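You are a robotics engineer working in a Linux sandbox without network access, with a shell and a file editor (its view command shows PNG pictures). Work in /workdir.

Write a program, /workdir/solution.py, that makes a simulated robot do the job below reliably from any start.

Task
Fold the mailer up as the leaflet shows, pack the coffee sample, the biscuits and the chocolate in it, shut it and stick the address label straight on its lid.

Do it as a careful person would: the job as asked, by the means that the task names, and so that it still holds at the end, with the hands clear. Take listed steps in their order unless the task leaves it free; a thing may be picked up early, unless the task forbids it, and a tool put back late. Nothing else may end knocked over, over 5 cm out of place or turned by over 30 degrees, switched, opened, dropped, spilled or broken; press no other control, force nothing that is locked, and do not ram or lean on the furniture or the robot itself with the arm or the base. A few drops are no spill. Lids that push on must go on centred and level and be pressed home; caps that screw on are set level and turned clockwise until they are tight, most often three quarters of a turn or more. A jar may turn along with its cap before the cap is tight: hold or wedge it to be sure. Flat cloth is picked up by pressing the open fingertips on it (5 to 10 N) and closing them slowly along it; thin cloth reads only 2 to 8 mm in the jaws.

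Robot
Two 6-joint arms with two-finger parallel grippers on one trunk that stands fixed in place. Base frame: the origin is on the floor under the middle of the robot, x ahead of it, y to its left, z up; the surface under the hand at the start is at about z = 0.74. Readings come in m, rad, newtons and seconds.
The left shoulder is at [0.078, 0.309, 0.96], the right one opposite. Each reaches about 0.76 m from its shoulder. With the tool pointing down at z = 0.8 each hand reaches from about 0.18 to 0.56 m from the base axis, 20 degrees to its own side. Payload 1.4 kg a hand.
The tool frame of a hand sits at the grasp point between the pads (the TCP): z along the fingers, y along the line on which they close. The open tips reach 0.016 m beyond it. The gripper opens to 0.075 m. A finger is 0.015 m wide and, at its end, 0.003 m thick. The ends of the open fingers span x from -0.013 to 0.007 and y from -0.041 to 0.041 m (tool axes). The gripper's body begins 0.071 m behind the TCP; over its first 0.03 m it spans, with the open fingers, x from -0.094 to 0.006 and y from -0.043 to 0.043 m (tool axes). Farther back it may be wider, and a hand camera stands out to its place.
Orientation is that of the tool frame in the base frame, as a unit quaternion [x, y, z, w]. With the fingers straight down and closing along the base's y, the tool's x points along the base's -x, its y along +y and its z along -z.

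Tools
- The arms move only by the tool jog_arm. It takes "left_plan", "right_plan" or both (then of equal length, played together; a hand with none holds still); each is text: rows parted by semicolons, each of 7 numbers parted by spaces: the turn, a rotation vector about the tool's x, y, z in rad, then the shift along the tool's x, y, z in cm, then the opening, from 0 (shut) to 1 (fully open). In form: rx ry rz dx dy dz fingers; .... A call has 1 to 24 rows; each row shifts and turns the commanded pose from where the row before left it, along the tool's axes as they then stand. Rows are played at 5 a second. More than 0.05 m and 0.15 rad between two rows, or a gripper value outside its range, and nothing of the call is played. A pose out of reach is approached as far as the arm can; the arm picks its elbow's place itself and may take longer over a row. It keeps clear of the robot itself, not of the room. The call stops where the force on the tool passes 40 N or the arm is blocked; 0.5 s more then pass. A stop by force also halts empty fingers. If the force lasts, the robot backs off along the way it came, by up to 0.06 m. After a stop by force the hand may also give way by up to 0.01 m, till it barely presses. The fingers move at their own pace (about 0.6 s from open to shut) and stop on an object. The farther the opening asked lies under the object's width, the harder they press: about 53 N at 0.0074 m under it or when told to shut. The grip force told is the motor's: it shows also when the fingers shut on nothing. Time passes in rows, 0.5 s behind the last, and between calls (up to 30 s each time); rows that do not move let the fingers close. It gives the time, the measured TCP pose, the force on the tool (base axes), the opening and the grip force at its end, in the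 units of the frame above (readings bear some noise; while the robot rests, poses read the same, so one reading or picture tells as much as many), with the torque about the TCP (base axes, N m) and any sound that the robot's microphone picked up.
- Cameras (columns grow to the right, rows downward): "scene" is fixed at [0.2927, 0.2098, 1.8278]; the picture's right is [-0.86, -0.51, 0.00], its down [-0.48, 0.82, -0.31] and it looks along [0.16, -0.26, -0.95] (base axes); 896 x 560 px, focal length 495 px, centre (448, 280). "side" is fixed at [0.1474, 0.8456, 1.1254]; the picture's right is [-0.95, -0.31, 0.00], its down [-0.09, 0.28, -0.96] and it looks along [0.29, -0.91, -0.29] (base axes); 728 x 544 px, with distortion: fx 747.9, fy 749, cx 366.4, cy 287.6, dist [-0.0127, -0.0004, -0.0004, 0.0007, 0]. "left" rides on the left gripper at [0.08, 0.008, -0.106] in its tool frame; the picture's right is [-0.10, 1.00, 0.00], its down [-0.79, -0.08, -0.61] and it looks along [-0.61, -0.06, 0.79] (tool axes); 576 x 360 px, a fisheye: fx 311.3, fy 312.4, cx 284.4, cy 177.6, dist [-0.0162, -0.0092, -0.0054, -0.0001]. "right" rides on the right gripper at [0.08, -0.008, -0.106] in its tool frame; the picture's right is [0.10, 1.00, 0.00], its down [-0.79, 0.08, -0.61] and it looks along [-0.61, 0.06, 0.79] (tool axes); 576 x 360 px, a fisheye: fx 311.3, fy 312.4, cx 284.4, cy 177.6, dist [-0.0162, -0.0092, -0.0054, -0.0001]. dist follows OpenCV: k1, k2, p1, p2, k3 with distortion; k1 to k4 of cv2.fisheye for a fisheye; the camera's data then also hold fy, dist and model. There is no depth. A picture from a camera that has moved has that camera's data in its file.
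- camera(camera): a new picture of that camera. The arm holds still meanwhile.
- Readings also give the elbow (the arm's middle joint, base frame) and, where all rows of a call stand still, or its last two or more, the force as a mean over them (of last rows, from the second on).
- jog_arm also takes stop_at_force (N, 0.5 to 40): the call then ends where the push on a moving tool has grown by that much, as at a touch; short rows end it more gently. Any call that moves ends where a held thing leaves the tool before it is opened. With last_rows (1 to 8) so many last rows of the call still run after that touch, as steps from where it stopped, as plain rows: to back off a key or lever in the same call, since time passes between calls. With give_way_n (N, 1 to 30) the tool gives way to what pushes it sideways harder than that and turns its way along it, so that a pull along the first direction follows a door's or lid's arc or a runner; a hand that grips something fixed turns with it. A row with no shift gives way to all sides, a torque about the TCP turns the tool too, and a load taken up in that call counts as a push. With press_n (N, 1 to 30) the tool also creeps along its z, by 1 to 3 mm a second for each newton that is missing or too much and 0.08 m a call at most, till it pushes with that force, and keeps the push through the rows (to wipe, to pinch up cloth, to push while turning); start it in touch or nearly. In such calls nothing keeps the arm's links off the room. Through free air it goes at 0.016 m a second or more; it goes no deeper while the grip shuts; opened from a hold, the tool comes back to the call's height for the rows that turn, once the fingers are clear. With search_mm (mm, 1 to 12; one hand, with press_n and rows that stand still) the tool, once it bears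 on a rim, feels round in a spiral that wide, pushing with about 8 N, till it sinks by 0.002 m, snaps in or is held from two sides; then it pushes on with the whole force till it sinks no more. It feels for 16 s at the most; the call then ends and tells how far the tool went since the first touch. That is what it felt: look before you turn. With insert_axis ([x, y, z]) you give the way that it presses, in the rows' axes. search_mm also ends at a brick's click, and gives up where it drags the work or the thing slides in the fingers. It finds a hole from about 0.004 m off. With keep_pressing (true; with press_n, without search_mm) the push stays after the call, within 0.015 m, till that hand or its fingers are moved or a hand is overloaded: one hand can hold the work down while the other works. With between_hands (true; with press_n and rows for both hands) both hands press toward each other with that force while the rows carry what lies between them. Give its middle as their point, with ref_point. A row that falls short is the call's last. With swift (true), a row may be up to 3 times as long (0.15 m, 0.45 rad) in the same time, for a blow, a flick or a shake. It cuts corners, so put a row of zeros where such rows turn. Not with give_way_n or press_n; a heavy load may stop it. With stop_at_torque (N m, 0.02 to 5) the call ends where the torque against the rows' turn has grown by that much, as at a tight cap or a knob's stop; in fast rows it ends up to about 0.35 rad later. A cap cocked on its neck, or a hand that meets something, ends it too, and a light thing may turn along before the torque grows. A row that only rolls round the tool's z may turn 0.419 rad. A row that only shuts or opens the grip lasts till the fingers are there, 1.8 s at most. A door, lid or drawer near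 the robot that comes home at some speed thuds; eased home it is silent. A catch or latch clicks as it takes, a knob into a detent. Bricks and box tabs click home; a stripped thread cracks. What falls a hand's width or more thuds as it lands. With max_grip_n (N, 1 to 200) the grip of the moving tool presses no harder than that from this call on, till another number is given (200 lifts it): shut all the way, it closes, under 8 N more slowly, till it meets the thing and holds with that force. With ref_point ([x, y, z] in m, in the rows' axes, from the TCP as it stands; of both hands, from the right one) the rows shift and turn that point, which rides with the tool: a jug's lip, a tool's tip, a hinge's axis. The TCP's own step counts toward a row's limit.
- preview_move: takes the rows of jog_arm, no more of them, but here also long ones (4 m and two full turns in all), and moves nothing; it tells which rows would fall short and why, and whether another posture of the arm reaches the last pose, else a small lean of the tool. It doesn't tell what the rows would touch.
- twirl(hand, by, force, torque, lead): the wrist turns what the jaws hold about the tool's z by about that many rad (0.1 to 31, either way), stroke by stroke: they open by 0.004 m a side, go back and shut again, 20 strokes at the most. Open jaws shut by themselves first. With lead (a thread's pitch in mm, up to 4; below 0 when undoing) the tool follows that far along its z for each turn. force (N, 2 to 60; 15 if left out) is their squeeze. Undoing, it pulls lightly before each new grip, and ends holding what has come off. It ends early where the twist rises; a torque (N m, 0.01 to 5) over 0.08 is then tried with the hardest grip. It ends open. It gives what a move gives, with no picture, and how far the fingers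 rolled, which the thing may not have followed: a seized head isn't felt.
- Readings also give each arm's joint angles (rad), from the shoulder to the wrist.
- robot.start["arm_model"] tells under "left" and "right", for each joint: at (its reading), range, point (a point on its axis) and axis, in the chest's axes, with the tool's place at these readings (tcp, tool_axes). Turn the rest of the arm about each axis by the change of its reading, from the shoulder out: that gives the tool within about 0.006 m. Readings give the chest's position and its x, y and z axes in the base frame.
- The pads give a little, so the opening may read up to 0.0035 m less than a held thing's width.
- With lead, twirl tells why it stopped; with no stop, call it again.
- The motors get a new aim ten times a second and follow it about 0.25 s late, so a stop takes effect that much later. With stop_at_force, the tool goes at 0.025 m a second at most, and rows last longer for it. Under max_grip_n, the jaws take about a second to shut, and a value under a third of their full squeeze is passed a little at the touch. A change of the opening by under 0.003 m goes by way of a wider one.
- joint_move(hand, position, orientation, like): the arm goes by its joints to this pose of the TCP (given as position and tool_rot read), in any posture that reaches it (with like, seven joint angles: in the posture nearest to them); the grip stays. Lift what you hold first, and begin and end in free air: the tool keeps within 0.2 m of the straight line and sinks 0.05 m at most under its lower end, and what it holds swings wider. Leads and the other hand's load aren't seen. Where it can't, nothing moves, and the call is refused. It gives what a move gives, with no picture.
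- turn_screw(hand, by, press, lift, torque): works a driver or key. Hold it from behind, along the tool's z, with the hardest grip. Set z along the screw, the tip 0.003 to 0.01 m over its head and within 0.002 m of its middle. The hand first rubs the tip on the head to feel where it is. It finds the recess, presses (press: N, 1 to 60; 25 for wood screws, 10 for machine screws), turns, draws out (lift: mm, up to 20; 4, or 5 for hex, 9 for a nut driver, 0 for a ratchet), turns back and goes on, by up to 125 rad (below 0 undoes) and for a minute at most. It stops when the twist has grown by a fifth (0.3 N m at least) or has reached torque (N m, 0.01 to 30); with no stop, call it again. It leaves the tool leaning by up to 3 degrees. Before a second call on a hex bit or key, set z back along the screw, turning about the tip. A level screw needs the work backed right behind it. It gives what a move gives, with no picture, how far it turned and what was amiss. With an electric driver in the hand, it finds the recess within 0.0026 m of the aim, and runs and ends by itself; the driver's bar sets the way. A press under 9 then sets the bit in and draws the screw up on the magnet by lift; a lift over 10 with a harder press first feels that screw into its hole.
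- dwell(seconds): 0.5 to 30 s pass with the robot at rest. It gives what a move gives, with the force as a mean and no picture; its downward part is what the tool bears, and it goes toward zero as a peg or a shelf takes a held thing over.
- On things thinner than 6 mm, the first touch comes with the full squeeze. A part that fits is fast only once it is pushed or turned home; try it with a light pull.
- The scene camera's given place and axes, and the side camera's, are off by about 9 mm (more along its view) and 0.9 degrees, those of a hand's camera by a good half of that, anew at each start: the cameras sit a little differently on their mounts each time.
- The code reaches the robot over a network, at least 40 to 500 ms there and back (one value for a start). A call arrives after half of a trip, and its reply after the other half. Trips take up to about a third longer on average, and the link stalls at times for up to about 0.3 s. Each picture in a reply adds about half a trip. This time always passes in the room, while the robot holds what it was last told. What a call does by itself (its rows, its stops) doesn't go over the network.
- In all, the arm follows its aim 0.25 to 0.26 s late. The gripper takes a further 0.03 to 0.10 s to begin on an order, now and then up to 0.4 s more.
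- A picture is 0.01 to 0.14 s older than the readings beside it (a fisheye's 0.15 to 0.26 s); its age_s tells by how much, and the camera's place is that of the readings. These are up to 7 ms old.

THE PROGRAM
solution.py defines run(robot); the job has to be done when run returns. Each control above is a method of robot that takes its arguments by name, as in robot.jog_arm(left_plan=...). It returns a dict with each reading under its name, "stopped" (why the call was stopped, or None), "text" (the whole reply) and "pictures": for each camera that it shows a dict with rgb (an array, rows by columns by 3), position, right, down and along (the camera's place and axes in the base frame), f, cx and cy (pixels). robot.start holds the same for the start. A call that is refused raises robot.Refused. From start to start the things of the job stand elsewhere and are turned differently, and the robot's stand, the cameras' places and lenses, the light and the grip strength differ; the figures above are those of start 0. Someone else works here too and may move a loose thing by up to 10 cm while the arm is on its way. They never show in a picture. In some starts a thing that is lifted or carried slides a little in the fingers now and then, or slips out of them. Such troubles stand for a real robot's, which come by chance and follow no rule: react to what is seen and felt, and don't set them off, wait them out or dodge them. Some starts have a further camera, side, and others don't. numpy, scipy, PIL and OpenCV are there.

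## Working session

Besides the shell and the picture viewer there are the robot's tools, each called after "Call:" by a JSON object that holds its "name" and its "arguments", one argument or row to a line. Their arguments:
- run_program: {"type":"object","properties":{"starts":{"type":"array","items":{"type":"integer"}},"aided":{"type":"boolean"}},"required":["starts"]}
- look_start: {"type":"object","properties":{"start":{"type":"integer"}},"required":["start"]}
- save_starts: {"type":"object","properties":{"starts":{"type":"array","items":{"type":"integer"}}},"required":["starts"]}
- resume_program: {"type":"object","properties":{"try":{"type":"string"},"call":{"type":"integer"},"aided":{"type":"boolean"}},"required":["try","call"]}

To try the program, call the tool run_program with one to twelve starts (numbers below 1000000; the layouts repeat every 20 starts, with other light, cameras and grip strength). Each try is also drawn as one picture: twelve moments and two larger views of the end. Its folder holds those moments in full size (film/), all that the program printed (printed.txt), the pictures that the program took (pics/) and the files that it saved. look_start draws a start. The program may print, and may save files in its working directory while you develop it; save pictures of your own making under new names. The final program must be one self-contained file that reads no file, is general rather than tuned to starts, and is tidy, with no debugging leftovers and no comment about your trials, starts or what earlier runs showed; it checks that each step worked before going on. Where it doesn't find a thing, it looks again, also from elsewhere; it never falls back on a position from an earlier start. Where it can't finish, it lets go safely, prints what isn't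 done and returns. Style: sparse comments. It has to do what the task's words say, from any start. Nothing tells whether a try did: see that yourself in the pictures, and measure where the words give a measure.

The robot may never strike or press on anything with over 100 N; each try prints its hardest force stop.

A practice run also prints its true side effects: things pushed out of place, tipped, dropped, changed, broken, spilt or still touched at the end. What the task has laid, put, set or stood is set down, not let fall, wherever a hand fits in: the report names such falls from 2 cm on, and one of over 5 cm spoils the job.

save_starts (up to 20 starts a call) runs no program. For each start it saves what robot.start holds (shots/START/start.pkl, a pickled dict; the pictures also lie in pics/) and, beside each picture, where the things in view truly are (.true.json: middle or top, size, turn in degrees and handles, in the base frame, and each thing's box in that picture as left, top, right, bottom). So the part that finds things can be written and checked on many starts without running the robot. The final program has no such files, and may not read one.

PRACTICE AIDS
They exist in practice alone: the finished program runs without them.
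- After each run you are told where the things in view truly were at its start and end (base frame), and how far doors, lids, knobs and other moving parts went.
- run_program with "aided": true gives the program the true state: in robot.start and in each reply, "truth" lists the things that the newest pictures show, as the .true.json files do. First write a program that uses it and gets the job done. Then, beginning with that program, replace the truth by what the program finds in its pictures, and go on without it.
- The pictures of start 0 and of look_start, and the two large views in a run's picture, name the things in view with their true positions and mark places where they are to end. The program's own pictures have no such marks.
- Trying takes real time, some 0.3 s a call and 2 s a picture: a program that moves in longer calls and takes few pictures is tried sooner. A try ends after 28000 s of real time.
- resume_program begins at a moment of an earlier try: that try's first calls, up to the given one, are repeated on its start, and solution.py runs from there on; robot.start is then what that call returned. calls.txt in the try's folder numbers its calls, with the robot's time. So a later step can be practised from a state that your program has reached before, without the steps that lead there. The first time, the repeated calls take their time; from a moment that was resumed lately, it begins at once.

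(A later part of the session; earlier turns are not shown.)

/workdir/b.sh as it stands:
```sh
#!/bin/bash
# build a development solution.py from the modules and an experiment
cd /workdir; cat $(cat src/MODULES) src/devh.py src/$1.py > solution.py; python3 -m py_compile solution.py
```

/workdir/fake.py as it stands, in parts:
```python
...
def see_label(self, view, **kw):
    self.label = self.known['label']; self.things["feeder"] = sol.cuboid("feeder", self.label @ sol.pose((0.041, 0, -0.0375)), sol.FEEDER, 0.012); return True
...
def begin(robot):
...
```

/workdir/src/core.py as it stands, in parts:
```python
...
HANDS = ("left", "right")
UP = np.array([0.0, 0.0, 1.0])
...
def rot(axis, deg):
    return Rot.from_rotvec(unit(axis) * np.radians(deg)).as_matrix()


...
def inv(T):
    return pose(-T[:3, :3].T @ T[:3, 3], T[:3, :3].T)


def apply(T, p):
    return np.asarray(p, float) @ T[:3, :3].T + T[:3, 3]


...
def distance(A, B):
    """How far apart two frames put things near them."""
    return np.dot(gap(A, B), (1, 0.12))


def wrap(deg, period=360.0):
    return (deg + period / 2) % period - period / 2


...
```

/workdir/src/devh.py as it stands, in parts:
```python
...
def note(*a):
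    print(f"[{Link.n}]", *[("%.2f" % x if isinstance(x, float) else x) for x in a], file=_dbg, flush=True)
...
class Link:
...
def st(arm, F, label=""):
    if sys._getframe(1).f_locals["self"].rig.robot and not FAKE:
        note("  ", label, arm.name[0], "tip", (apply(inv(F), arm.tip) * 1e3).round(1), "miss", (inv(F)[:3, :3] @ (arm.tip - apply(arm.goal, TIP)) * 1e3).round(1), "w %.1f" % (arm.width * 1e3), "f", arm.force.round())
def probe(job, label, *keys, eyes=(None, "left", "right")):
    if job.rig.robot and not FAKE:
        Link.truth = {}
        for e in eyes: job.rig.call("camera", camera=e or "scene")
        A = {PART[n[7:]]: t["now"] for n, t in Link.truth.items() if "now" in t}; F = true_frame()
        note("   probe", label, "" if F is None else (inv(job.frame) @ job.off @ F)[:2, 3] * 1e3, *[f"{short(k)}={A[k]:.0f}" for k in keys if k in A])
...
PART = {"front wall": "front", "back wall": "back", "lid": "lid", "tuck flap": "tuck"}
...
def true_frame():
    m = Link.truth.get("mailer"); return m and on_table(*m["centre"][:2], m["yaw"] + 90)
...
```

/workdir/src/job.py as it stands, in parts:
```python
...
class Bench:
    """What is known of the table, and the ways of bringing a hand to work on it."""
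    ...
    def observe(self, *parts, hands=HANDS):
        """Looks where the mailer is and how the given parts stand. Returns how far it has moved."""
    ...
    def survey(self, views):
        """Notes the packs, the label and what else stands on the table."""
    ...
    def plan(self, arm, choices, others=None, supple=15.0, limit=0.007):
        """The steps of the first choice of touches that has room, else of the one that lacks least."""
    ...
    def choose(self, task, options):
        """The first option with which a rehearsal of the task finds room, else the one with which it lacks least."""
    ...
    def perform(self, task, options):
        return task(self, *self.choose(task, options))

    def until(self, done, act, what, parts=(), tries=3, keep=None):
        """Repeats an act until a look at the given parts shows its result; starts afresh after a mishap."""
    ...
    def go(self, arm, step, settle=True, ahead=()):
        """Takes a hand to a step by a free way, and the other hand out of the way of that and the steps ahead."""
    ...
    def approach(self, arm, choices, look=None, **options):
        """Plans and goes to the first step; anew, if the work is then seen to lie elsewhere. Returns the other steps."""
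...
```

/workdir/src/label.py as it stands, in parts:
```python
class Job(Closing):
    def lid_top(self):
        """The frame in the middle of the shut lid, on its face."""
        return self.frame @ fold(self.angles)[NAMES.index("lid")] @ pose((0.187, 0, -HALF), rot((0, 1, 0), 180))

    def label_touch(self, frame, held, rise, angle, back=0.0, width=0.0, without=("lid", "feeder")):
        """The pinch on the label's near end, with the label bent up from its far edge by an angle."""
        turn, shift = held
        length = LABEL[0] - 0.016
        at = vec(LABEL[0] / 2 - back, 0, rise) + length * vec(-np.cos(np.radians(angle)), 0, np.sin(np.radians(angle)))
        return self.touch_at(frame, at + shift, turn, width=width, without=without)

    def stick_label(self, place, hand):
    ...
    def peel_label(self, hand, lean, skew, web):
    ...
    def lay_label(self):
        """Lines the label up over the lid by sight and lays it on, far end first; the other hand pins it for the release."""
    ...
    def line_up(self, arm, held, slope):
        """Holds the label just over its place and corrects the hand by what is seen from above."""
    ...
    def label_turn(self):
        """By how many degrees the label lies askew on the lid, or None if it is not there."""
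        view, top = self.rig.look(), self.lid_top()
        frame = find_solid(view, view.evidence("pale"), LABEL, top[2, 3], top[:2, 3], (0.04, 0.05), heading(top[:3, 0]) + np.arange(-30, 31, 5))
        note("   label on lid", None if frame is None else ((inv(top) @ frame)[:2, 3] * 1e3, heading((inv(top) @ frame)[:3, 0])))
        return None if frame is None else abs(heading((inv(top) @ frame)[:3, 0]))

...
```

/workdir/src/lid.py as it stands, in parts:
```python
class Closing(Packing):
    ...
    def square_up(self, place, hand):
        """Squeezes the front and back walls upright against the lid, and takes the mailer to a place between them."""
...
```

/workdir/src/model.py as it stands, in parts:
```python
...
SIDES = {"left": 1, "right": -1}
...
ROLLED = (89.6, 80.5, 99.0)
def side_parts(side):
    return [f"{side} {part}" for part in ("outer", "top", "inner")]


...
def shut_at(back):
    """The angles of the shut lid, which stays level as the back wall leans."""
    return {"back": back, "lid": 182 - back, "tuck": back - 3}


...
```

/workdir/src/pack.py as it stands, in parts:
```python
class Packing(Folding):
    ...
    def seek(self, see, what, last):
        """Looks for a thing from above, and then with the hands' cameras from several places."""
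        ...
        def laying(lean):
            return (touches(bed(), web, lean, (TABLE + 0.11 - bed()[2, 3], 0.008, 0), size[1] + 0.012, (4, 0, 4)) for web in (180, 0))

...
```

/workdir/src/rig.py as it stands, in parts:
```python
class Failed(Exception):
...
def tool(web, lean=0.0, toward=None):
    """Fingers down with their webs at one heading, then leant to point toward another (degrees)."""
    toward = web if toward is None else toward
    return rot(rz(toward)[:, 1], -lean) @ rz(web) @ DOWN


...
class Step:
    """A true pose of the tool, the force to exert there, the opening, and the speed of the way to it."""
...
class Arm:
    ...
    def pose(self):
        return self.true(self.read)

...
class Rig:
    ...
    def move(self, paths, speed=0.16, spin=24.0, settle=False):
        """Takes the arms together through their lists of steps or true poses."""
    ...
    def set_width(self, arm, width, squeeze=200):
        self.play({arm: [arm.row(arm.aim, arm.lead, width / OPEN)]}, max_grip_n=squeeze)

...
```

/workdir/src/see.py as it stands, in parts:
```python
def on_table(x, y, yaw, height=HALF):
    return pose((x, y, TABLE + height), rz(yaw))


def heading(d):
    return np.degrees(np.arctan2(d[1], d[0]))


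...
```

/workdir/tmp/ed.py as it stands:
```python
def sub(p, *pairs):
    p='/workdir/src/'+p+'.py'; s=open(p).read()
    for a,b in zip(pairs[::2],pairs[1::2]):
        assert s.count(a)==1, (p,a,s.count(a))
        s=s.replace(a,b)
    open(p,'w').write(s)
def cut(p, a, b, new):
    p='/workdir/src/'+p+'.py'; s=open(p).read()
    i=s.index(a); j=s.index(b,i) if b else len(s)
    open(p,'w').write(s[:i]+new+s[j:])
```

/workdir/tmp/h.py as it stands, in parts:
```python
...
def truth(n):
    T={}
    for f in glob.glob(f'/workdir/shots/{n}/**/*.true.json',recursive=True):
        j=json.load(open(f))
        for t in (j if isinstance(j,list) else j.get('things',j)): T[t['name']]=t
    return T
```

View /workdir/tmp/m.png

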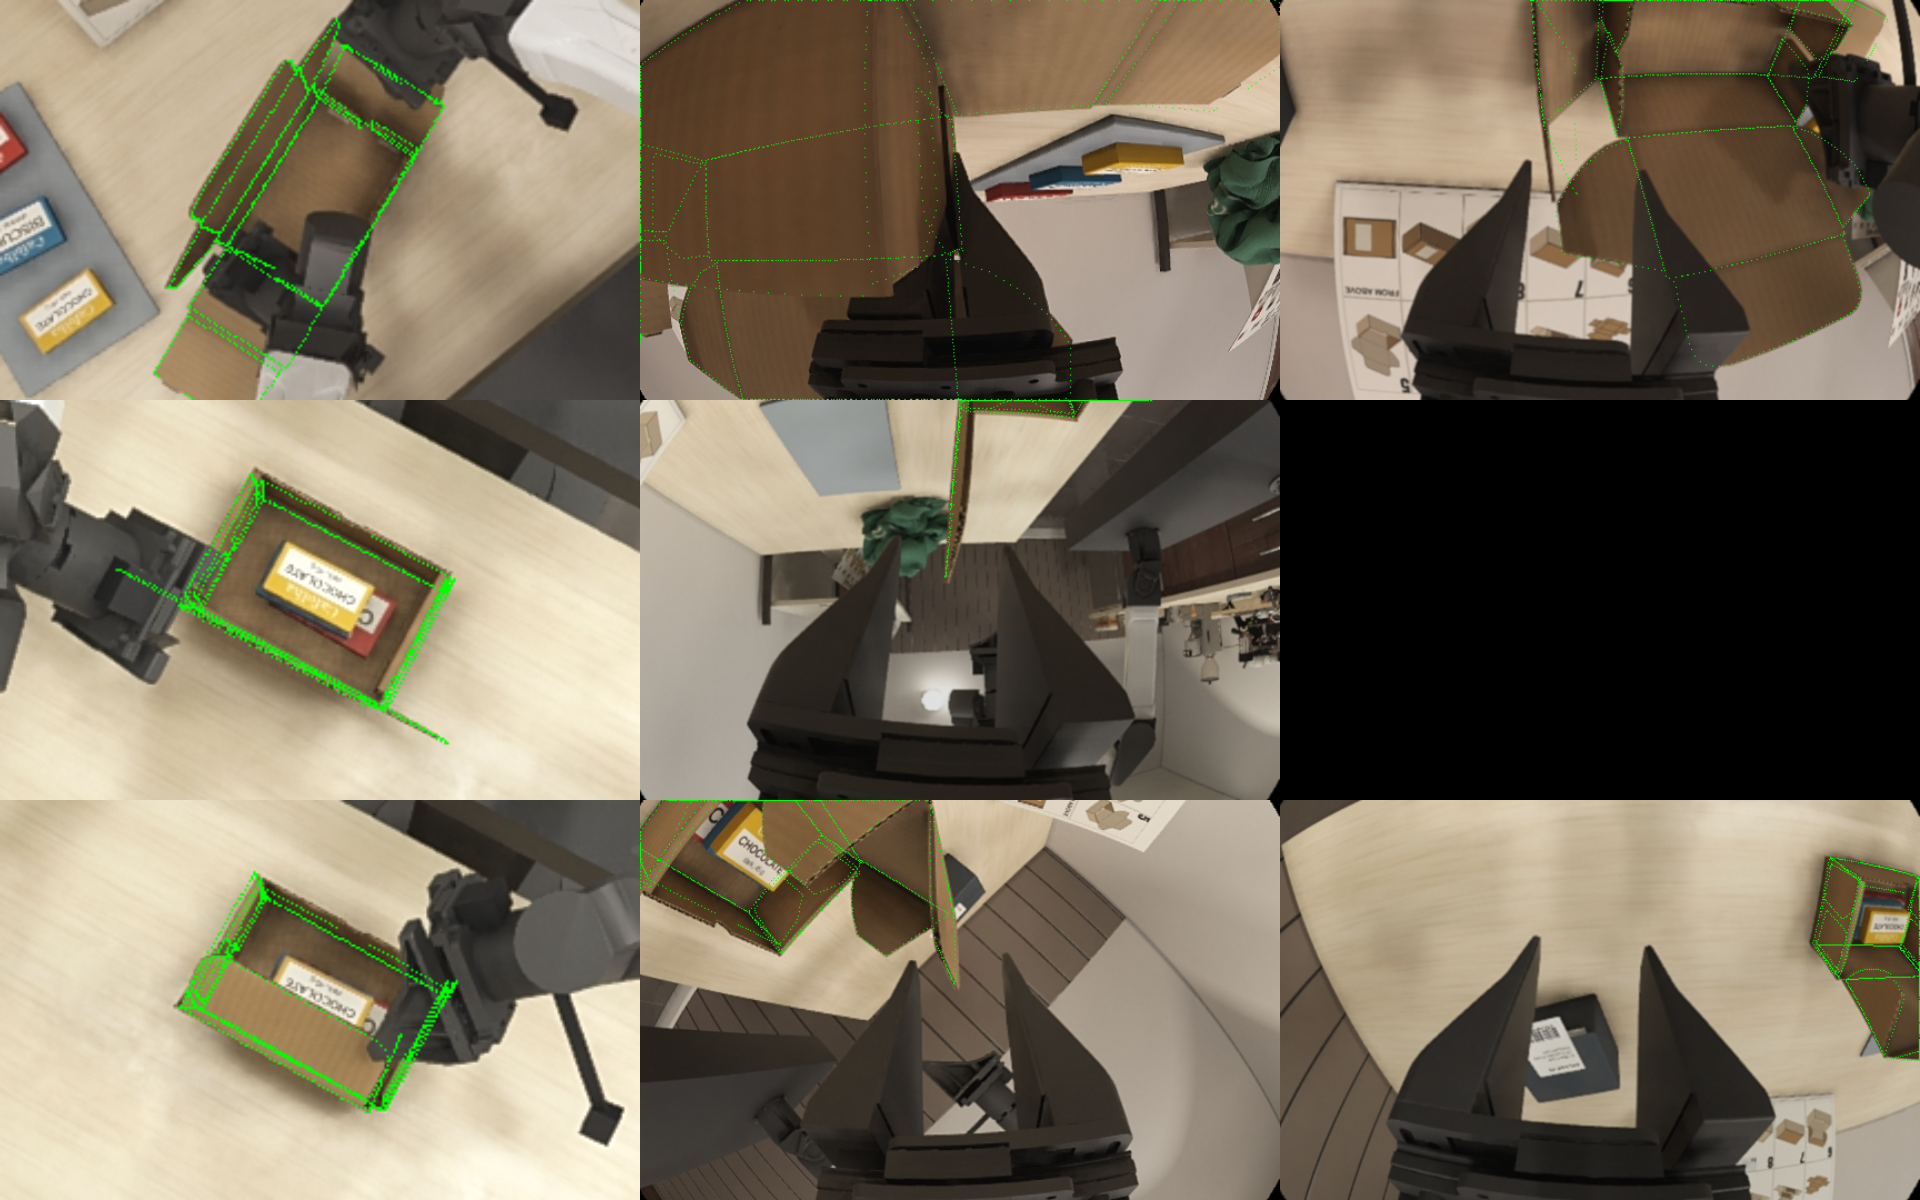

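```bash
cd /workdir; cat > tmp/e21.py <<'E'
import sys; sys.path.insert(0,'/workdir/tmp')
from ed import sub, cut
cut('label','''    def stick_label(self''','''    def laying(''','''    def stick_label(self, place, hand):
        def transfer():
            if self.pinched is None:
                hands = sorted(HANDS, key=lambda hand: -SIDES[hand] * self.label[1, 3])
                ways = itertools.product(hands, (38, 46), (0, -12, 12, -24, 24, -35, 35), (90, -90))
                self.peel_label(*self.choose(lambda job, *way: (job.peel_label(*way), job.lay_label()), ways))
            self.lay_label()

        if self.pinched is None:
            if self.rig.robot:
                self.seek(self.see_label, "the label", self.label)
            self.square_up(place, hand)
        self.until(lambda: self.labelled, transfer, "the label is not on the lid", ["shut"], tries=4)
        self.perform(Job.smooth_label, zip(HANDS))
        self.observe("shut")
        if self.rig.robot and self.label_turn() is None:
            self.labelled, self.pinched = False, None
            raise Failed("the label is not on the lid")

''')
cut('label','''    def peel_label(self''','''    def lay_label(''','''    def peel_label(self, hand, slope, skew, web):
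        """Pinches the label's free end with the fingers as level as they can be, since a slant pinch would lever it off."""
        rig, arm = self.rig, self.rig.arms[hand]

        def held(pitch):
            return rot((0, 1, 0), pitch) @ tool(skew + web, 90, skew), 0 * UP

        def taking(pitch):
            way = (0.04, 0.09 - 0.002 * pitch), (0.035, 0), (0, 0), (0, 0.002 + 0.015 * np.tan(np.radians(pitch)))
            path = [self.label_touch(self.label, held(pitch), rise, 0, back, 0.022, ("feeder",) * (back == 0)) for back, rise in way]
            return path + [self.label_touch(self.label, held(pitch), rise, angle) for angle, rise in ((15, 0), (25, 0), (40, 0.002), (45, 0.03))]

        def look():
            before = self.label
            if rig.robot and not any(self.see_label(rig.look(eye), centre=before[:2, 3], span=(0.13, 0.13)) for eye in (arm, None)):
                raise Failed("the label is not to be seen")
            probe(self, "label seen", eyes=())
            return distance(before, self.label)

        self.plan(arm, self.laying(held(slope), slope))
        steps = self.approach(arm, lambda: map(taking, (12, 18, 25, 32, 40)), look)
        note("   pitch", np.degrees(np.arcsin(-steps[0].pose[2, 2]))) if rig.robot else None
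        rig.move({arm: steps[0]}, speed=0.08, settle=True)
        rig.move({arm: steps[1:3]}, speed=0.04, settle=True)
        st(arm, self.label, "label")
        probe(self, "label raised", eyes=(None, hand))
        rig.move({arm: [Step(steps[2].pose, width=width) for width in np.repeat(np.linspace(0.0165, 0, 6), 2)]})
        st(arm, self.label, "pinched")
        probe(self, "label pinched", eyes=(None, hand))
        self.pinched = arm, held(slope), slope
        rig.move({arm: steps[3:]}, speed=0.03)
        probe(self, "label peeled", eyes=(None, hand))

''')
sub('label','''        finally:
            rig.move({arm: steps[5:]}, speed=0.025)
''','''        finally:
            rig.set_width(arm, steps[5].width)
        rig.move({arm: steps[6]}, speed=0.025)
''','for back in (0, 0.05)]]','for back in (0, 0.035)]]')
sub('devh','''        A = {PART[n[7:]]: t["now"] for n, t in Link.truth.items() if "now" in t}; F = true_frame()
''','''        if label.startswith("label"):
            t = Link.truth.get("address label") or Link.label
            return t and note("   probe", label, apply(inv(job.label) @ job.off, t["centre"]) * 1e3, "yaw", wrap(t["yaw"] + 90 + heading(job.off[:3, 0]) - heading(job.label[:3, 0])), "tilt", t["tilt"], t["foot_top_z"])
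        A = {PART[n[7:]]: t["now"] for n, t in Link.truth.items() if "now" in t}; F = true_frame()
''','''        Link.truth = {}
        for e in eyes''','''        Link.label = Link.truth.get("address label"); Link.truth = {}
        for e in eyes''')
E
python3 tmp/e21.py; cat > src/x5.py <<'E'
def main(robot):
    job = begin(robot); job.survey([job.rig.look()])
    Bench.observe = lambda *a, **k: 0.0
    job.frame = on_table(0.375, -0.035, -3); job.shut = True; job.packs = {}
    job.angles.update(shut_at(89.5), front=91)
    for side in HANDS: job.angles.update(zip(side_parts(side), ROLLED)); job.angles.update({f"{side} {p}": 90 for p in ("wing", "front ear", "back ear")})
    hands = sorted(HANDS, key=lambda hand: -SIDES[hand] * job.label[1, 3])
    ways = itertools.product(hands, (38, 46), (0, -12, 12, -24, 24, -35, 35), (90, -90))
    job.peel_label(*job.choose(lambda job, *way: (job.peel_label(*way), job.lay_label()), ways))
    arm, held, slope = job.pinched
    job.go(arm, job.plan(arm, job.laying(held, slope))[0], ahead=None)
    job.line_up(arm, held, slope)
    job.label = job.lid_top(); probe(job, "label over lid", eyes=(None,))
E
./b.sh x5; (OMP_NUM_THREADS=1 python3 fake.py 0 1 2 3 4 5 6 7 8 9 > tmp/fa.txt 2>&1 & OMP_NUM_THREADS=1 python3 fake.py 10 11 12 13 14 15 16 17 18 19 > tmp/fb.txt 2>&1; wait); cat tmp/fa.txt tmp/fb.txt | grep -v "robot time" | tr -s ' \n' ' ' | sed 's/===/\n/g' | cut -c1-250
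```

```text
 start 0 chose <lambda> 0 right 38 0 90 lack 0.0 pitch 32.00 
 start 1 chose <lambda> 2 right 38 -12 90 lack 0.4 pitch 38.96 
 start 2 FAILED the left hand has no room (reach) ['<lambda>', 'peel_label', 'plan'] 
 start 3 FAILED the left hand has no room (reach) ['<lambda>', 'peel_label', 'plan'] 
 start 4 chose <lambda> 0 right 38 0 90 lack 0.0 pitch 18.00 
 start 5 chose <lambda> 0 right 38 0 90 lack 0.0 pitch 40.00 
 start 6 chose <lambda> 13 right 38 35 -90 lack 7.1 plan peel_label main right lack 4.5 right top choice 0 pitch 25.73 plan main <module> right lack 4.5 right top choice 0 plan line_up main right lack 4.5 right top choice 0 
 start 7 chose <lambda> 13 right 38 35 -90 lack 7.1 plan peel_label main right lack 4.5 right top choice 0 pitch 20.25 plan main <module> right lack 4.5 right top choice 0 plan line_up main right lack 4.5 right top choice 0 
 start 8 chose <lambda> 2 right 38 -12 90 lack 0.4 pitch 38.96 
 start 9 chose <lambda> 0 right 38 0 90 lack 0.0 pitch 25.00 
 start 10 chose <lambda> 0 right 38 0 90 lack 0.0 pitch 25.00 
 start 11 chose <lambda> 13 right 38 35 -90 lack 7.1 plan peel_label main right lack 4.5 right top choice 0 pitch 20.25 plan main <module> right lack 4.5 right top choice 0 plan line_up main right lack 4.5 right top choice 0 
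 start 12 chose <lambda> 0 right 38 0 90 lack 0.0 pitch 12.00 
 start 13 chose <lambda> 0 right 38 0 90 lack 0.0 pitch 25.00 
 start 14 chose <lambda> 2 right 38 -12 90 lack 0.4 pitch 24.42 
 start 15 chose <lambda> 0 right 38 0 90 lack 0.0 pitch 40.00 
 start 16 chose <lambda> 0 right 38 0 90 lack 0.0 pitch 32.00 
 start 17 chose <lambda> 0 right 38 0 90 lack 0.0 pitch 40.00 
 start 18 chose <lambda> 0 right 38 0 90 lack 0.0 pitch 25.00 
 start 19 chose <lambda> 0 right 38 0 90 lack 0.0 pitch 25.00 
```

```bash
cd /workdir && cat src/label.py && cat src/x5.py
```

```text
class Job(Closing):
    def lid_top(self):
        """The frame in the middle of the shut lid, on its face."""
        return self.frame @ fold(self.angles)[NAMES.index("lid")] @ pose((0.187, 0, -HALF), rot((0, 1, 0), 180))

    def label_touch(self, frame, held, rise, angle, back=0.0, width=0.0, without=("lid", "feeder")):
        """The pinch on the label's near end, with the label bent up from its far edge by an angle."""
        turn, shift = held
        length = LABEL[0] - 0.016
        at = vec(LABEL[0] / 2 - back, 0, rise) + length * vec(-np.cos(np.radians(angle)), 0, np.sin(np.radians(angle)))
        return self.touch_at(frame, at + shift, turn, width=width, without=without)

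    def stick_label(self, place, hand):
        def transfer():
            if self.pinched is None:
                hands = sorted(HANDS, key=lambda hand: -SIDES[hand] * self.label[1, 3])
                ways = itertools.product(hands, (38, 46), (0, -12, 12, -24, 24, -35, 35), (90, -90))
                self.peel_label(*self.choose(lambda job, *way: (job.peel_label(*way), job.lay_label()), ways))
            self.lay_label()

        if self.pinched is None:
            if self.rig.robot:
                self.seek(self.see_label, "the label", self.label)
            self.square_up(place, hand)
        self.until(lambda: self.labelled, transfer, "the label is not on the lid", ["shut"], tries=4)
        self.perform(Job.smooth_label, zip(HANDS))
        self.observe("shut")
        if self.rig.robot and self.label_turn() is None:
            self.labelled, self.pinched = False, None
            raise Failed("the label is not on the lid")

    def laying(self, held, slope):
        stages = (slope, 0.05), (slope, 0.012), (slope, 0.003), (15, 0), (8, 0)
        path = [self.label_touch(self.lid_top(), held, rise, angle) for angle, rise in stages]
        return [path + [replace(path[-1], at=path[-1].at - back * path[-1].turn[:, 2], width=0.008) for back in (0, 0.035)]]

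    def peel_label(self, hand, slope, skew, web):
        """Pinches the label's free end with the fingers as level as they can be, since a slant pinch would lever it off."""
        rig, arm = self.rig, self.rig.arms[hand]

        def held(pitch):
            return rot((0, 1, 0), pitch) @ tool(skew + web, 90, skew), 0 * UP

        def taking(pitch):
            way = (0.04, 0.09 - 0.002 * pitch), (0.035, 0), (0, 0), (0, 0.002 + 0.015 * np.tan(np.radians(pitch)))
            path = [self.label_touch(self.label, held(pitch), rise, 0, back, 0.022, ("feeder",) * (back == 0)) for back, rise in way]
            return path + [self.label_touch(self.label, held(pitch), rise, angle) for angle, rise in ((15, 0), (25, 0), (40, 0.002), (45, 0.03))]

        def look():
            before = self.label
            if rig.robot and not any(self.see_label(rig.look(eye), centre=before[:2, 3], span=(0.13, 0.13)) for eye in (arm, None)):
                raise Failed("the label is not to be seen")
            probe(self, "label seen", eyes=())
            return distance(before, self.label)

        self.plan(arm, self.laying(held(slope), slope))
        steps = self.approach(arm, lambda: map(taking, (12, 18, 25, 32, 40)), look)
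        note("   pitch", np.degrees(np.arcsin(-steps[0].pose[2, 2]))) if rig.robot else None
        rig.move({arm: steps[0]}, speed=0.08, settle=True)
        rig.move({arm: steps[1:3]}, speed=0.04, settle=True)
        st(arm, self.label, "label")
        probe(self, "label raised", eyes=(None, hand))
        rig.move({arm: [Step(steps[2].pose, width=width) for width in np.repeat(np.linspace(0.0165, 0, 6), 2)]})
        st(arm, self.label, "pinched")
        probe(self, "label pinched", eyes=(None, hand))
        self.pinched = arm, held(slope), slope
        rig.move({arm: steps[3:]}, speed=0.03)
        probe(self, "label peeled", eyes=(None, hand))

    def lay_label(self):
        """Lines the label up over the lid by sight and lays it on, far end first; the other hand pins it for the release."""
        rig, (arm, held, slope) = self.rig, self.pinched
        other = rig.other(arm)

        def pinning():
            for lean, toward in ((20, 60), (30, 75), (40, 75)):
                turn = tool(-other.side * toward, lean)
                yield [self.touch_at(self.lid_top(), (0.026, 0, z), turn, give=(10, 15, 25), without=("lid",) * (z < 0.01)) for z in (0.065, 0.005)]

        start = self.plan(arm, self.laying(held, slope))[0]
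        label = np.array([(*held[0].T @ rot((0, 1, 0), slope) @ vec(x, y, 0) + TIP, 0.008) for x in (0.03, 0.065) for y in (-0.025, 0.025)])
        with arm.carrying(label):
            self.park(other)
            self.go(arm, start, ahead=None)
        self.observe()
        steps = self.plan(arm, self.laying(self.line_up(arm, held, slope), slope), limit=0.012)
        above, down = self.plan(other, pinning(), steps, limit=0.012)
        with arm.carrying(label):
            self.go(other, above, ahead=None)
        rig.move({arm: steps[1:5]}, speed=0.02, settle=True)
        self.labelled = True
        try:
            self.press(other, down, self.lid_top()[2, 3], 5)
        finally:
            rig.set_width(arm, steps[5].width)
        rig.move({arm: steps[6]}, speed=0.025)
        self.let_go(other)

    def line_up(self, arm, held, slope):
        """Holds the label just over its place and corrects the hand by what is seen from above."""
        top = self.lid_top()
        aim = top @ pose((LABEL[0] / 2, 0, 0.012), rot((0, 1, 0), slope)) @ pose((-LABEL[0] / 2, 0, 0))
        for _ in range(3):
            self.rig.move({arm: self.plan(arm, self.laying(held, slope), limit=0.012)[1]}, speed=0.04, settle=True)
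            if self.rig.robot is None:
                break
            view = self.rig.look()
            seen = self.see_held_label(view, aim)
            if seen is None and self.see_label(view):
                self.pinched = None
                raise Failed("the label stayed on its feeder")
            if seen is None or distance(seen, aim) < 0.003:
                break
            better = inv(top) @ aim @ inv(seen) @ arm.goal
            nominal = apply(inv(top), self.label_touch(top, (held[0], 0 * UP), 0.012, slope).at)
            held = better[:3, :3], apply(better, TIP) - nominal
        return held

    def see_held_label(self, view, aim):
        """The label's frame while it hangs in the fingers over the lid; its tilts are taken as planned."""
        top = self.lid_top()
        tilt = pose(0 * UP, (inv(top) @ aim)[:3, :3])
        frame = find_solid(view, view.evidence("pale"), LABEL, aim[2, 3], aim[:2, 3], (0.03, 0.03), heading(top[:3, 0]) + np.arange(-24, 25, 4),
                           (0.01, 0.01, 0, 0.03, 0.07, 0.15), tilt)
        if frame is not None:
            seen = inv(top) @ frame @ tilt
            far, turn = apply(seen, (LABEL[0] / 2, 0, 0)), heading(seen[:3, 1]) - 90
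            note("   held label far", (far - (LABEL[0] / 2, 0, 0.012)) * 1e3, "turn", turn, "true", Link.truth.get("address label"), Link.truth.get("mailer", {}).get("yaw"))
            return top @ pose((*far[:2], 0.012), rz(turn * (abs(turn) > 1.5))) @ tilt @ pose((-LABEL[0] / 2, 0, 0))

    def label_turn(self):
        """By how many degrees the label lies askew on the lid, or None if it is not there."""
        view, top = self.rig.look(), self.lid_top()
        frame = find_solid(view, view.evidence("pale"), LABEL, top[2, 3], top[:2, 3], (0.04, 0.05), heading(top[:3, 0]) + np.arange(-30, 31, 5))
        note("   label on lid", None if frame is None else ((inv(top) @ frame)[:2, 3] * 1e3, heading((inv(top) @ frame)[:3, 0])))
        return None if frame is None else abs(heading((inv(top) @ frame)[:3, 0]))

    def smooth_label(self, hand):
        """Strokes the label down all over while the other hand holds the mailer."""
        arm = self.rig.arms[hand]
        other, s = self.rig.other(arm), arm.side

        def strokes(lean):
            path = [(0.035, 0, 0.03, 0)]
            for k, u in enumerate(np.linspace(0.035, -0.035, 6)):
                v = 0.031 * (-1) ** k
                path += [(u, 0, 0.004, 0)] * (k == 0) + [(u, 0, 0, 4)] * (k == 0) + [(u, v, 0, 4), (u, -v, 0, 4)]
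            path.append((*path[-1][:2], 0.03, 0))
            turn = rot((1, 0, 0), -s * 15) @ tool(0, lean)
            return [self.touch_at(self.lid_top(), at, turn, push=-force * UP, without=("lid",)) for *at, force in path]

        def holding(u, lean):
            turn = tool(s * 75, lean)
            return [self.touch_at(self.lid_top(), (u, -s * 0.068, z), turn, give=(10, 15, 25), without=("lid",) * (z < 0.01)) for z in (0.03, 0.005)]

        steps = self.plan(arm, map(strokes, (5, 12, 20)), [])
        above, down = self.plan(other, (holding(u, lean) for lean in (30, 40) for u in (0, 0.02, -0.02)), steps)
        self.go(arm, steps[0], ahead=steps)
        self.go(other, above, ahead=None)
        self.press(other, down, self.lid_top()[2, 3], 12)
        self.rig.move({arm: steps[1:]}, speed=0.04)
        self.clear()

    def attempt(self, task, options):
        """Performs a stage of the job; after a failure again, from a fresh look at everything."""
        for k in range(3):
            try:
                if k:
                    self.clear()
                    self.observe(*self.loose_parts())
                self.survey(self.views if k else [self.rig.look()])
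                return self.perform(task, options())
            except Failed as e:
                note("STAGE FAILED", e)
                failure = e
        raise failure

    def fold_up(self):
        self.attempt(Job.fold_back_ear, lambda: ((hand, side) for hand, side in (HANDS[:1] * 2, HANDS[1:] * 2, HANDS[::-1], HANDS)))
        self.attempt(Job.fold_back, lambda: zip(self.places(0.345, -0.03, 0)))
        self.attempt(Job.fold_front, lambda: itertools.product(self.places(0.375, -0.035, 0), HANDS[::-1]))
        while len(self.locked) < 2:
            self.attempt(Job.fold_side, lambda: ((T, side) for T in self.places(0.365 + 0.025 * len(self.locked), -0.035, 0, 60) for side in HANDS if side not in self.locked))

    def fill(self):
        self.attempt(Job.pack, lambda: zip(self.places(0.345, -0.035, 0)))
        self.return_board()

    def shut_and_label(self):
        self.attempt(Job.close, lambda: zip(self.places(0.36, -0.04, 0)))
        self.attempt(Job.stick_label, lambda: itertools.product(self.places(0.375, -0.035, 0), HANDS))
        self.attempt(Job.square_up, lambda: itertools.product([self.frame], HANDS))
        self.inspect_lid()
        if not self.shut:
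            raise Failed("the lid has come open")
        if self.rig.robot and ((turn := self.label_turn()) is None or turn > 5):
            raise Failed("the label is not seen to lie straight on the lid")

    def left_to_do(self):
        todo = ["fold the mailer up"] * (len(self.locked) < 2) + [f"pack the {name}" for name in PACKS if name not in self.stowed]
        todo += ["put the board back"] * bool(np.linalg.norm(self.board_shift) > 0.04)
        return todo + ["shut the lid"] * (not self.shut) + ["stick the label on"] * (not self.labelled)


def run(robot):
    rig = Rig(robot)
    try:
        job = Job(rig, calibrate(rig))
    except Failed as e:
        print(f"Nothing is done: {e}.")
        return
    try:
        job.survey([rig.look(eye) for eye in (None, *rig.arms.values())])
        job.fold_up()
        job.fill()
        job.shut_and_label()
    except Exception as e:
        print(f"Stopped: {e}.")
        try:
            job.clear()
        except Failed:
            print("The hands could not be taken clear.")
    if job.left_to_do():
        print(f"Not done: {', '.join(job.left_to_do())}.")
def main(robot):
    job = begin(robot); job.survey([job.rig.look()])
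    Bench.observe = lambda *a, **k: 0.0
    job.frame = on_table(0.375, -0.035, -3); job.shut = True; job.packs = {}
    job.angles.update(shut_at(89.5), front=91)
    for side in HANDS: job.angles.update(zip(side_parts(side), ROLLED)); job.angles.update({f"{side} {p}": 90 for p in ("wing", "front ear", "back ear")})
    hands = sorted(HANDS, key=lambda hand: -SIDES[hand] * job.label[1, 3])
    ways = itertools.product(hands, (38, 46), (0, -12, 12, -24, 24, -35, 35), (90, -90))
    job.peel_label(*job.choose(lambda job, *way: (job.peel_label(*way), job.lay_label()), ways))
    arm, held, slope = job.pinched
    job.go(arm, job.plan(arm, job.laying(held, slope))[0], ahead=None)
    job.line_up(arm, held, slope)
    job.label = job.lid_top(); probe(job, "label over lid", eyes=(None,))
```

```bash
cd /workdir && cat src/job.py
```

```text
def pad(turn, width, side):
    """The end of the inner pad of that finger which stands toward the given direction."""
    return vec(0.001, np.sign(turn[:, 1] @ side) * width / 2, 0.016)


class Bench:
    """What is known of the table, and the ways of bringing a hand to work on it."""

    def __init__(self, rig, frame):
        self.rig, self.frame, self.angles = rig, frame, dict.fromkeys(NAMES, 0.0)
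        self.things, self.packs, self.stowed, self.locked = {}, {}, [], set()
        self.board, self.board_shift, self.shut = None, np.zeros(3), False
        self.label, self.pinched, self.labelled = None, None, False
        self.views, self.lack, self.retry = [], 0.0, 0

    def observe(self, *parts, hands=HANDS):
        """Looks where the mailer is and how the given parts stand. Returns how far it has moved."""
        if self.rig.robot is None:
            return 0.0
        self.views = [self.rig.look()] + [self.rig.look(self.rig.arms[hand]) for hand in hands]
        frame, angles, agree, seen = self.track(self.angles, self.loose_parts() if self.shut and parts else parts, 0)
        if agree < max(60, 0.6 * seen):
            self.views = [self.rig.look(eye) for eye in (None, *self.rig.arms.values())]
            back = min(self.angles["back"], 48)
            guesses = [angles, {**self.angles, "floor": 0}] + [{**self.angles, "back": back, "floor": back}] * self.may_tip()
            frame, angles, agree, seen = max((self.track(guess, self.loose_parts(), 12) for guess in guesses), key=lambda t: t[2] - 0.4 * t[3])
            if agree < max(60, 0.45 * seen):
                raise Failed("the mailer is not seen clearly")
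        moved, self.frame, self.angles = distance(frame, self.frame), frame, angles
        if self.shut:
            self.angles.update(shut_at(np.clip(angles["back"], 80, 91)))
        return moved

    def may_tip(self):
        return not self.locked and bool(self.angles["back"] > 10)

    def loose_parts(self):
        if self.shut:
            return ["shut", "front"]
        return [part for part in PARTS if (bool(self.stowed) if "wing" in part else part.split()[0] not in self.locked)]

    def track(self, angles, parts, habit):
        return track(self.views, self.frame, angles, parts, habit)

    def survey(self, views):
        """Notes the packs, the label and what else stands on the table."""
        for view in views:
            if "board" not in self.things or not view.hand:
                self.see_board(view)
            for name in PACKS:
                if name not in self.stowed and (name not in self.packs or not view.hand):
                    self.see_pack(view, name)
            if self.pinched is None and (self.label is None or not view.hand):
                self.see_label(view)
            if not view.hand:
                leaflet = find_leaflet(view)
                if leaflet is not None:
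                    self.things["leaflet"] = cuboid("leaflet", leaflet @ LEANING, LEAFLET, 0.015)
                for k, outline in enumerate(find_clutter(view)):
                    self.things[k] = block("clutter", pose((0, 0, TABLE + 0.03)), outline, 0.03, 0.005)

    def see_board(self, view):
        frame = find_solid(view, view.evidence("board"), BOARD, TABLE + BOARD[2] / 2, (0.5, 0), (0.25, 0.55), range(0, 180, 4))
        if frame is not None:
            self.put_board(frame)
        return frame is not None

    def put_board(self, frame):
        self.board, self.things["board"] = frame, cuboid("board", frame, BOARD, 0.006)
        self.rig.covers = [self.things["board"]]

    def see_pack(self, view, name, **where):
        frame = find_pack(view, name, TABLE + BOARD[2], **where)
        if frame is not None:
            on_board = "board" in self.things and block_gaps([self.things["board"]], frame[:3, 3] * (1, 1, 0) + TABLE * UP)[0] < 0.005
            bottom = self.bed_height(name) if self.inside(frame) else TABLE + on_board * BOARD[2]
            if abs(bottom - TABLE - BOARD[2]) > 0.002:
                frame = find_pack(view, name, bottom, frame[:2, 3], (0.05, 0.05))
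        if frame is not None:
            self.packs[name] = frame
        return frame is not None

    def see_label(self, view, **where):
        frame = find_label(view, **where)
        if frame is not None:
            self.label = frame
            self.things["feeder"] = cuboid("feeder", frame @ pose((0.041, 0, -FEEDER[2] / 2)), FEEDER, 0.012)
        return frame is not None

    def inside(self, frame):
        return self.angles["left inner"] > 80 and (np.abs(apply(inv(self.frame), frame[:3, 3])[:2]) < (0.059, 0.085)).all()

    def bed_height(self, name):
        return TABLE + 2 * HALF + sum(PACKS[other][2] for other in self.stowed if other != name)

    def blocks(self, angles={}, without=(), margin=0.005, frame=None):
        card = card_blocks(self.frame if frame is None else frame, {**self.angles, **angles}, margin)
        packs = [cuboid(name, T, PACKS[name], margin) for name, T in self.packs.items()]
        return [TABLE_BLOCK, *(b for b in [*self.things.values(), *card, *packs] if b[0] not in without)]

    def touch(self, at, turn, tip=TIP, width=0.0, give=(0, 0, 0), push=(0, 0, 0), speed=None, angles={}, without=(), frame=None):
        """A touch given in the mailer's frame."""
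        T = self.frame if frame is None else frame
        return Touch(apply(T, at), T[:3, :3] @ turn, self.blocks(angles, without, frame=frame), vec(*tip), width, give, T[:3, :3] @ push, speed, angles)

    def touch_at(self, frame, at, turn, **options):
        """A touch given in another frame than the mailer's."""
        T = inv(self.frame) @ frame
        return self.touch(apply(T, at), T[:3, :3] @ turn, **options)

    def on(self, name, point, angles={}):
        """Where a point of the flat blank (mm) lies once the creases are bent."""
        return apply(fold({**self.angles, **angles})[NAMES.index(name)], vec(*point) / 1000)

    def clearance(self, arm, steps=None):
        other = self.rig.other(arm)
        return Clearance(arm, other, ([Step(other.goal)] if other.holding else []) if steps is None else steps)

    def plan(self, arm, choices, others=None, supple=15.0, limit=0.007):
        """The steps of the first choice of touches that has room, else of the one that lacks least."""
        best, clearance = None, self.clearance(arm, others)
        for k, touches in enumerate(choices):
            steps, (lack, what) = fit_path(clearance, touches, supple)
            if best is None or lack < best[0]:
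                best, self.planned = (lack, what, steps, k), touches
            if lack < 0.002:
                break
        note("  plan", sys._getframe(1).f_code.co_name, sys._getframe(2).f_code.co_name, arm.name, "lack %.1f" % (best[0] * 1e3), best[1], "choice", best[3]) if VERBOSE or self.rig.robot and best[0] > 0.002 else None
        if best[0] > limit:
            raise Failed(f"the {arm.name} hand has no room ({best[1]})")
        self.lack = max(self.lack, best[0])
        return best[2]

    def choose(self, task, options):
        """The first option with which a rehearsal of the task finds room, else the one with which it lacks least."""
        best, failure = None, Failed("there is no room on the table")
        for k, option in enumerate(options):
            twin = copy.deepcopy(self, {id(self.rig.robot): None, id(self.views): []})
            twin.lack = 0.0
            try:
                task(twin, *option)
            except Failed as e:
                failure = e
                note("   option", k, show(option), e) if VERBOSE else None
                continue
            if best is None or twin.lack + 0.0002 * k < best[0]:
                best = twin.lack + 0.0002 * k, option, k
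            if best[0] < 0.002 + 0.0004 * k:
                break
        if best is None:
            raise failure
        note(" chose", task.__name__, best[2], show(best[1]), "lack %.1f" % (best[0] * 1e3)) if self.rig.robot or VERBOSE else None
        return best[1]

    def perform(self, task, options):
        return task(self, *self.choose(task, options))

    def until(self, done, act, what, parts=(), tries=3, keep=None):
        """Repeats an act until a look at the given parts shows its result; starts afresh after a mishap."""
        why = "it did not take"
        for k in range(tries):
            if done():
                return
            try:
                self.retry = k
                act()
                self.observe(*parts)
            except Failed as e:
                if self.rig.robot is None:
                    raise
                why = e
                note("MISHAP", what, e)
                self.clear(keep if self.angles["back"] > 75 and k % 3 < 2 else None)
                self.observe(*dict.fromkeys([*parts, *["floor", "back"] * self.may_tip()]))
        if not done():
            raise Failed(f"{what} ({why})")

    def go(self, arm, step, settle=True, ahead=()):
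        """Takes a hand to a step by a free way, and the other hand out of the way of that and the steps ahead."""
        step, other = step if isinstance(step, Step) else Step(step), self.rig.other(arm)
        self.let_go(arm)
        width = arm.grip * OPEN if step.width is None else step.width
        if not other.holding and gap(other.goal, parked(other))[0] > 0.02 and ahead is not None:
            reads = other.aim[None]
            if self.clearance(other, [step, *ahead]).lack(reads, other.error(other.q)[None], other.width, [TABLE_BLOCK])[0][-2] > -0.01:
                self.park(other)
        way = [step.pose]
        if self.rig.robot:
            way = find_way(self.clearance(arm, [Step(other.goal)]), step.pose, width, self.blocks(margin=0.012))
            if way is None:
                raise Failed(f"the {arm.name} hand has no free way")
            self.rig.move({arm: [Step(T, width=width) for T in way]}, speed=0.22, spin=32, settle=settle)
        else:
            self.rig.play({arm: [arm.row(arm.as_read(step.pose), arm.lead, width / OPEN)]})

    def park(self, arm):
        if gap(arm.goal, parked(arm))[0] > 0.02:
            try:
                self.go(arm, parked(arm), settle=False, ahead=None)
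            except Failed:
                self.rig.move({arm: arm.goal @ pose((0, 0, -0.05))}, speed=0.06)
                self.go(arm, parked(arm), settle=False, ahead=None)

    def approach(self, arm, choices, look=None, **options):
        """Plans and goes to the first step; anew, if the work is then seen to lie elsewhere. Returns the other steps."""
        look, moved = look or (lambda: self.observe(hands=[arm.name])), 1.0
        for _ in range(5):
            steps = self.plan(arm, choices(), **options)
            self.go(arm, steps[0], ahead=steps[1:])
            if moved < 0.008 or self.rig.other(arm).holding:
                return steps[1:]
            moved = look()
            if moved < 0.001:
                return steps[1:]
        raise Failed("the work does not lie still")

    def work(self, arm, choices, spots, force=20):
        """Like approach, with the other hand pressing the mailer down at one of the spots (u, v, opening)."""
        other, moved = self.rig.other(arm), 1.0
        for _ in range(5):
            steps = self.plan(arm, choices(), [])
            swept = list({b[1].tobytes(): b for t in self.planned for b in self.blocks(t.angles) + self.blocks()}.values())
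            if other.holding and any(np.linalg.norm(apply(inv(self.frame), other.tip)[:2] - s[:2]) < 0.012 for s in spots):
                T = other.holding.pose
                stay = Touch(apply(T, TIP), T[:3, :3], swept, TIP, other.holding.width, (0, 0, 0))
                if fit_path(self.clearance(other, steps), [stay])[1][0] < 0.004:
                    self.go(arm, steps[0])
                    return steps[1:]

            def touches(u, v, width, web):
                path = [self.touch((u, v, z), tool(web, 10), TIP, width, (0, 40, 80)) for z in (0.03, 0.005)]
                return [path[0], replace(path[1], blocks=swept)]

            outward = self.outward(other)
            above, down = self.plan(other, [touches(*spot, outward + turn) for spot in spots for turn in (0, 10)], steps, 0.1)
            self.let_go(other)
            self.go(arm, steps[0])
            self.go(other, above, ahead=None)
            if moved < 0.008 or (moved := self.observe()) < 0.001:
                self.press(other, down, TABLE + 2 * HALF, force)
                return steps[1:]
        raise Failed("the mailer does not lie still")

    def outward(self, arm):
        """The heading, in the mailer's frame, in which an arm reaches for it."""
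        return heading(self.frame[:3, :3].T @ (self.frame[:3, 3] - arm.chain.point[0]))

    def press(self, arm, step, height, force):
        ends = apply(step.pose, [(x, 0, 0.016) for x in (-0.0055, 0.0065)])
        T = pose((height - ends[:, 2].min()) * UP) @ step.pose
        self.rig.move({arm: [Step(pose(0.004 * UP) @ T, speed=0.05), Step(T, -3 * UP, speed=0.007), Step(T, -force * UP)]})
        arm.holding = step

    def pinch(self, arm, steps, least=0.001, most=0.005):
        """Goes on to a grip on the card; the hand will later leave the way it came."""
        arm.holding = Step(arm.goal, width=steps[0].width)
        self.rig.move({arm: steps[0]}, speed=0.08)
        self.rig.settle(arm, within=0.0015)
        arm.leaving = inv(arm.goal) @ arm.holding.pose
        self.rig.grip(arm, least, most)

    def let_go(self, *arms):
        for arm in (arm for arm in arms if arm.holding):
            self.rig.move({arm: arm.goal})
            if arm.leaving is not None:
                self.rig.set_width(arm, min(arm.holding.width, 0.035))
            away = pose(0.025 * UP) @ arm.goal if arm.leaving is None else arm.goal @ arm.leaving
            arm.holding = arm.leaving = None
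            self.rig.move({arm: away}, speed=0.09)

    def clear(self, keep=None):
        """Lets go, and takes the hands out of the way, but for one that is to keep its grip."""
        for arm in sorted(self.rig.arms.values(), key=lambda a: a.holding is not None):
            squeezing = arm.width > arm.grip * OPEN + 0.001
            if not (arm is keep and arm.holding and squeezing):
                if squeezing and not arm.holding:
                    self.rig.set_width(arm, min(arm.width + 0.02, OPEN))
                self.let_go(arm)
                self.park(arm)
```

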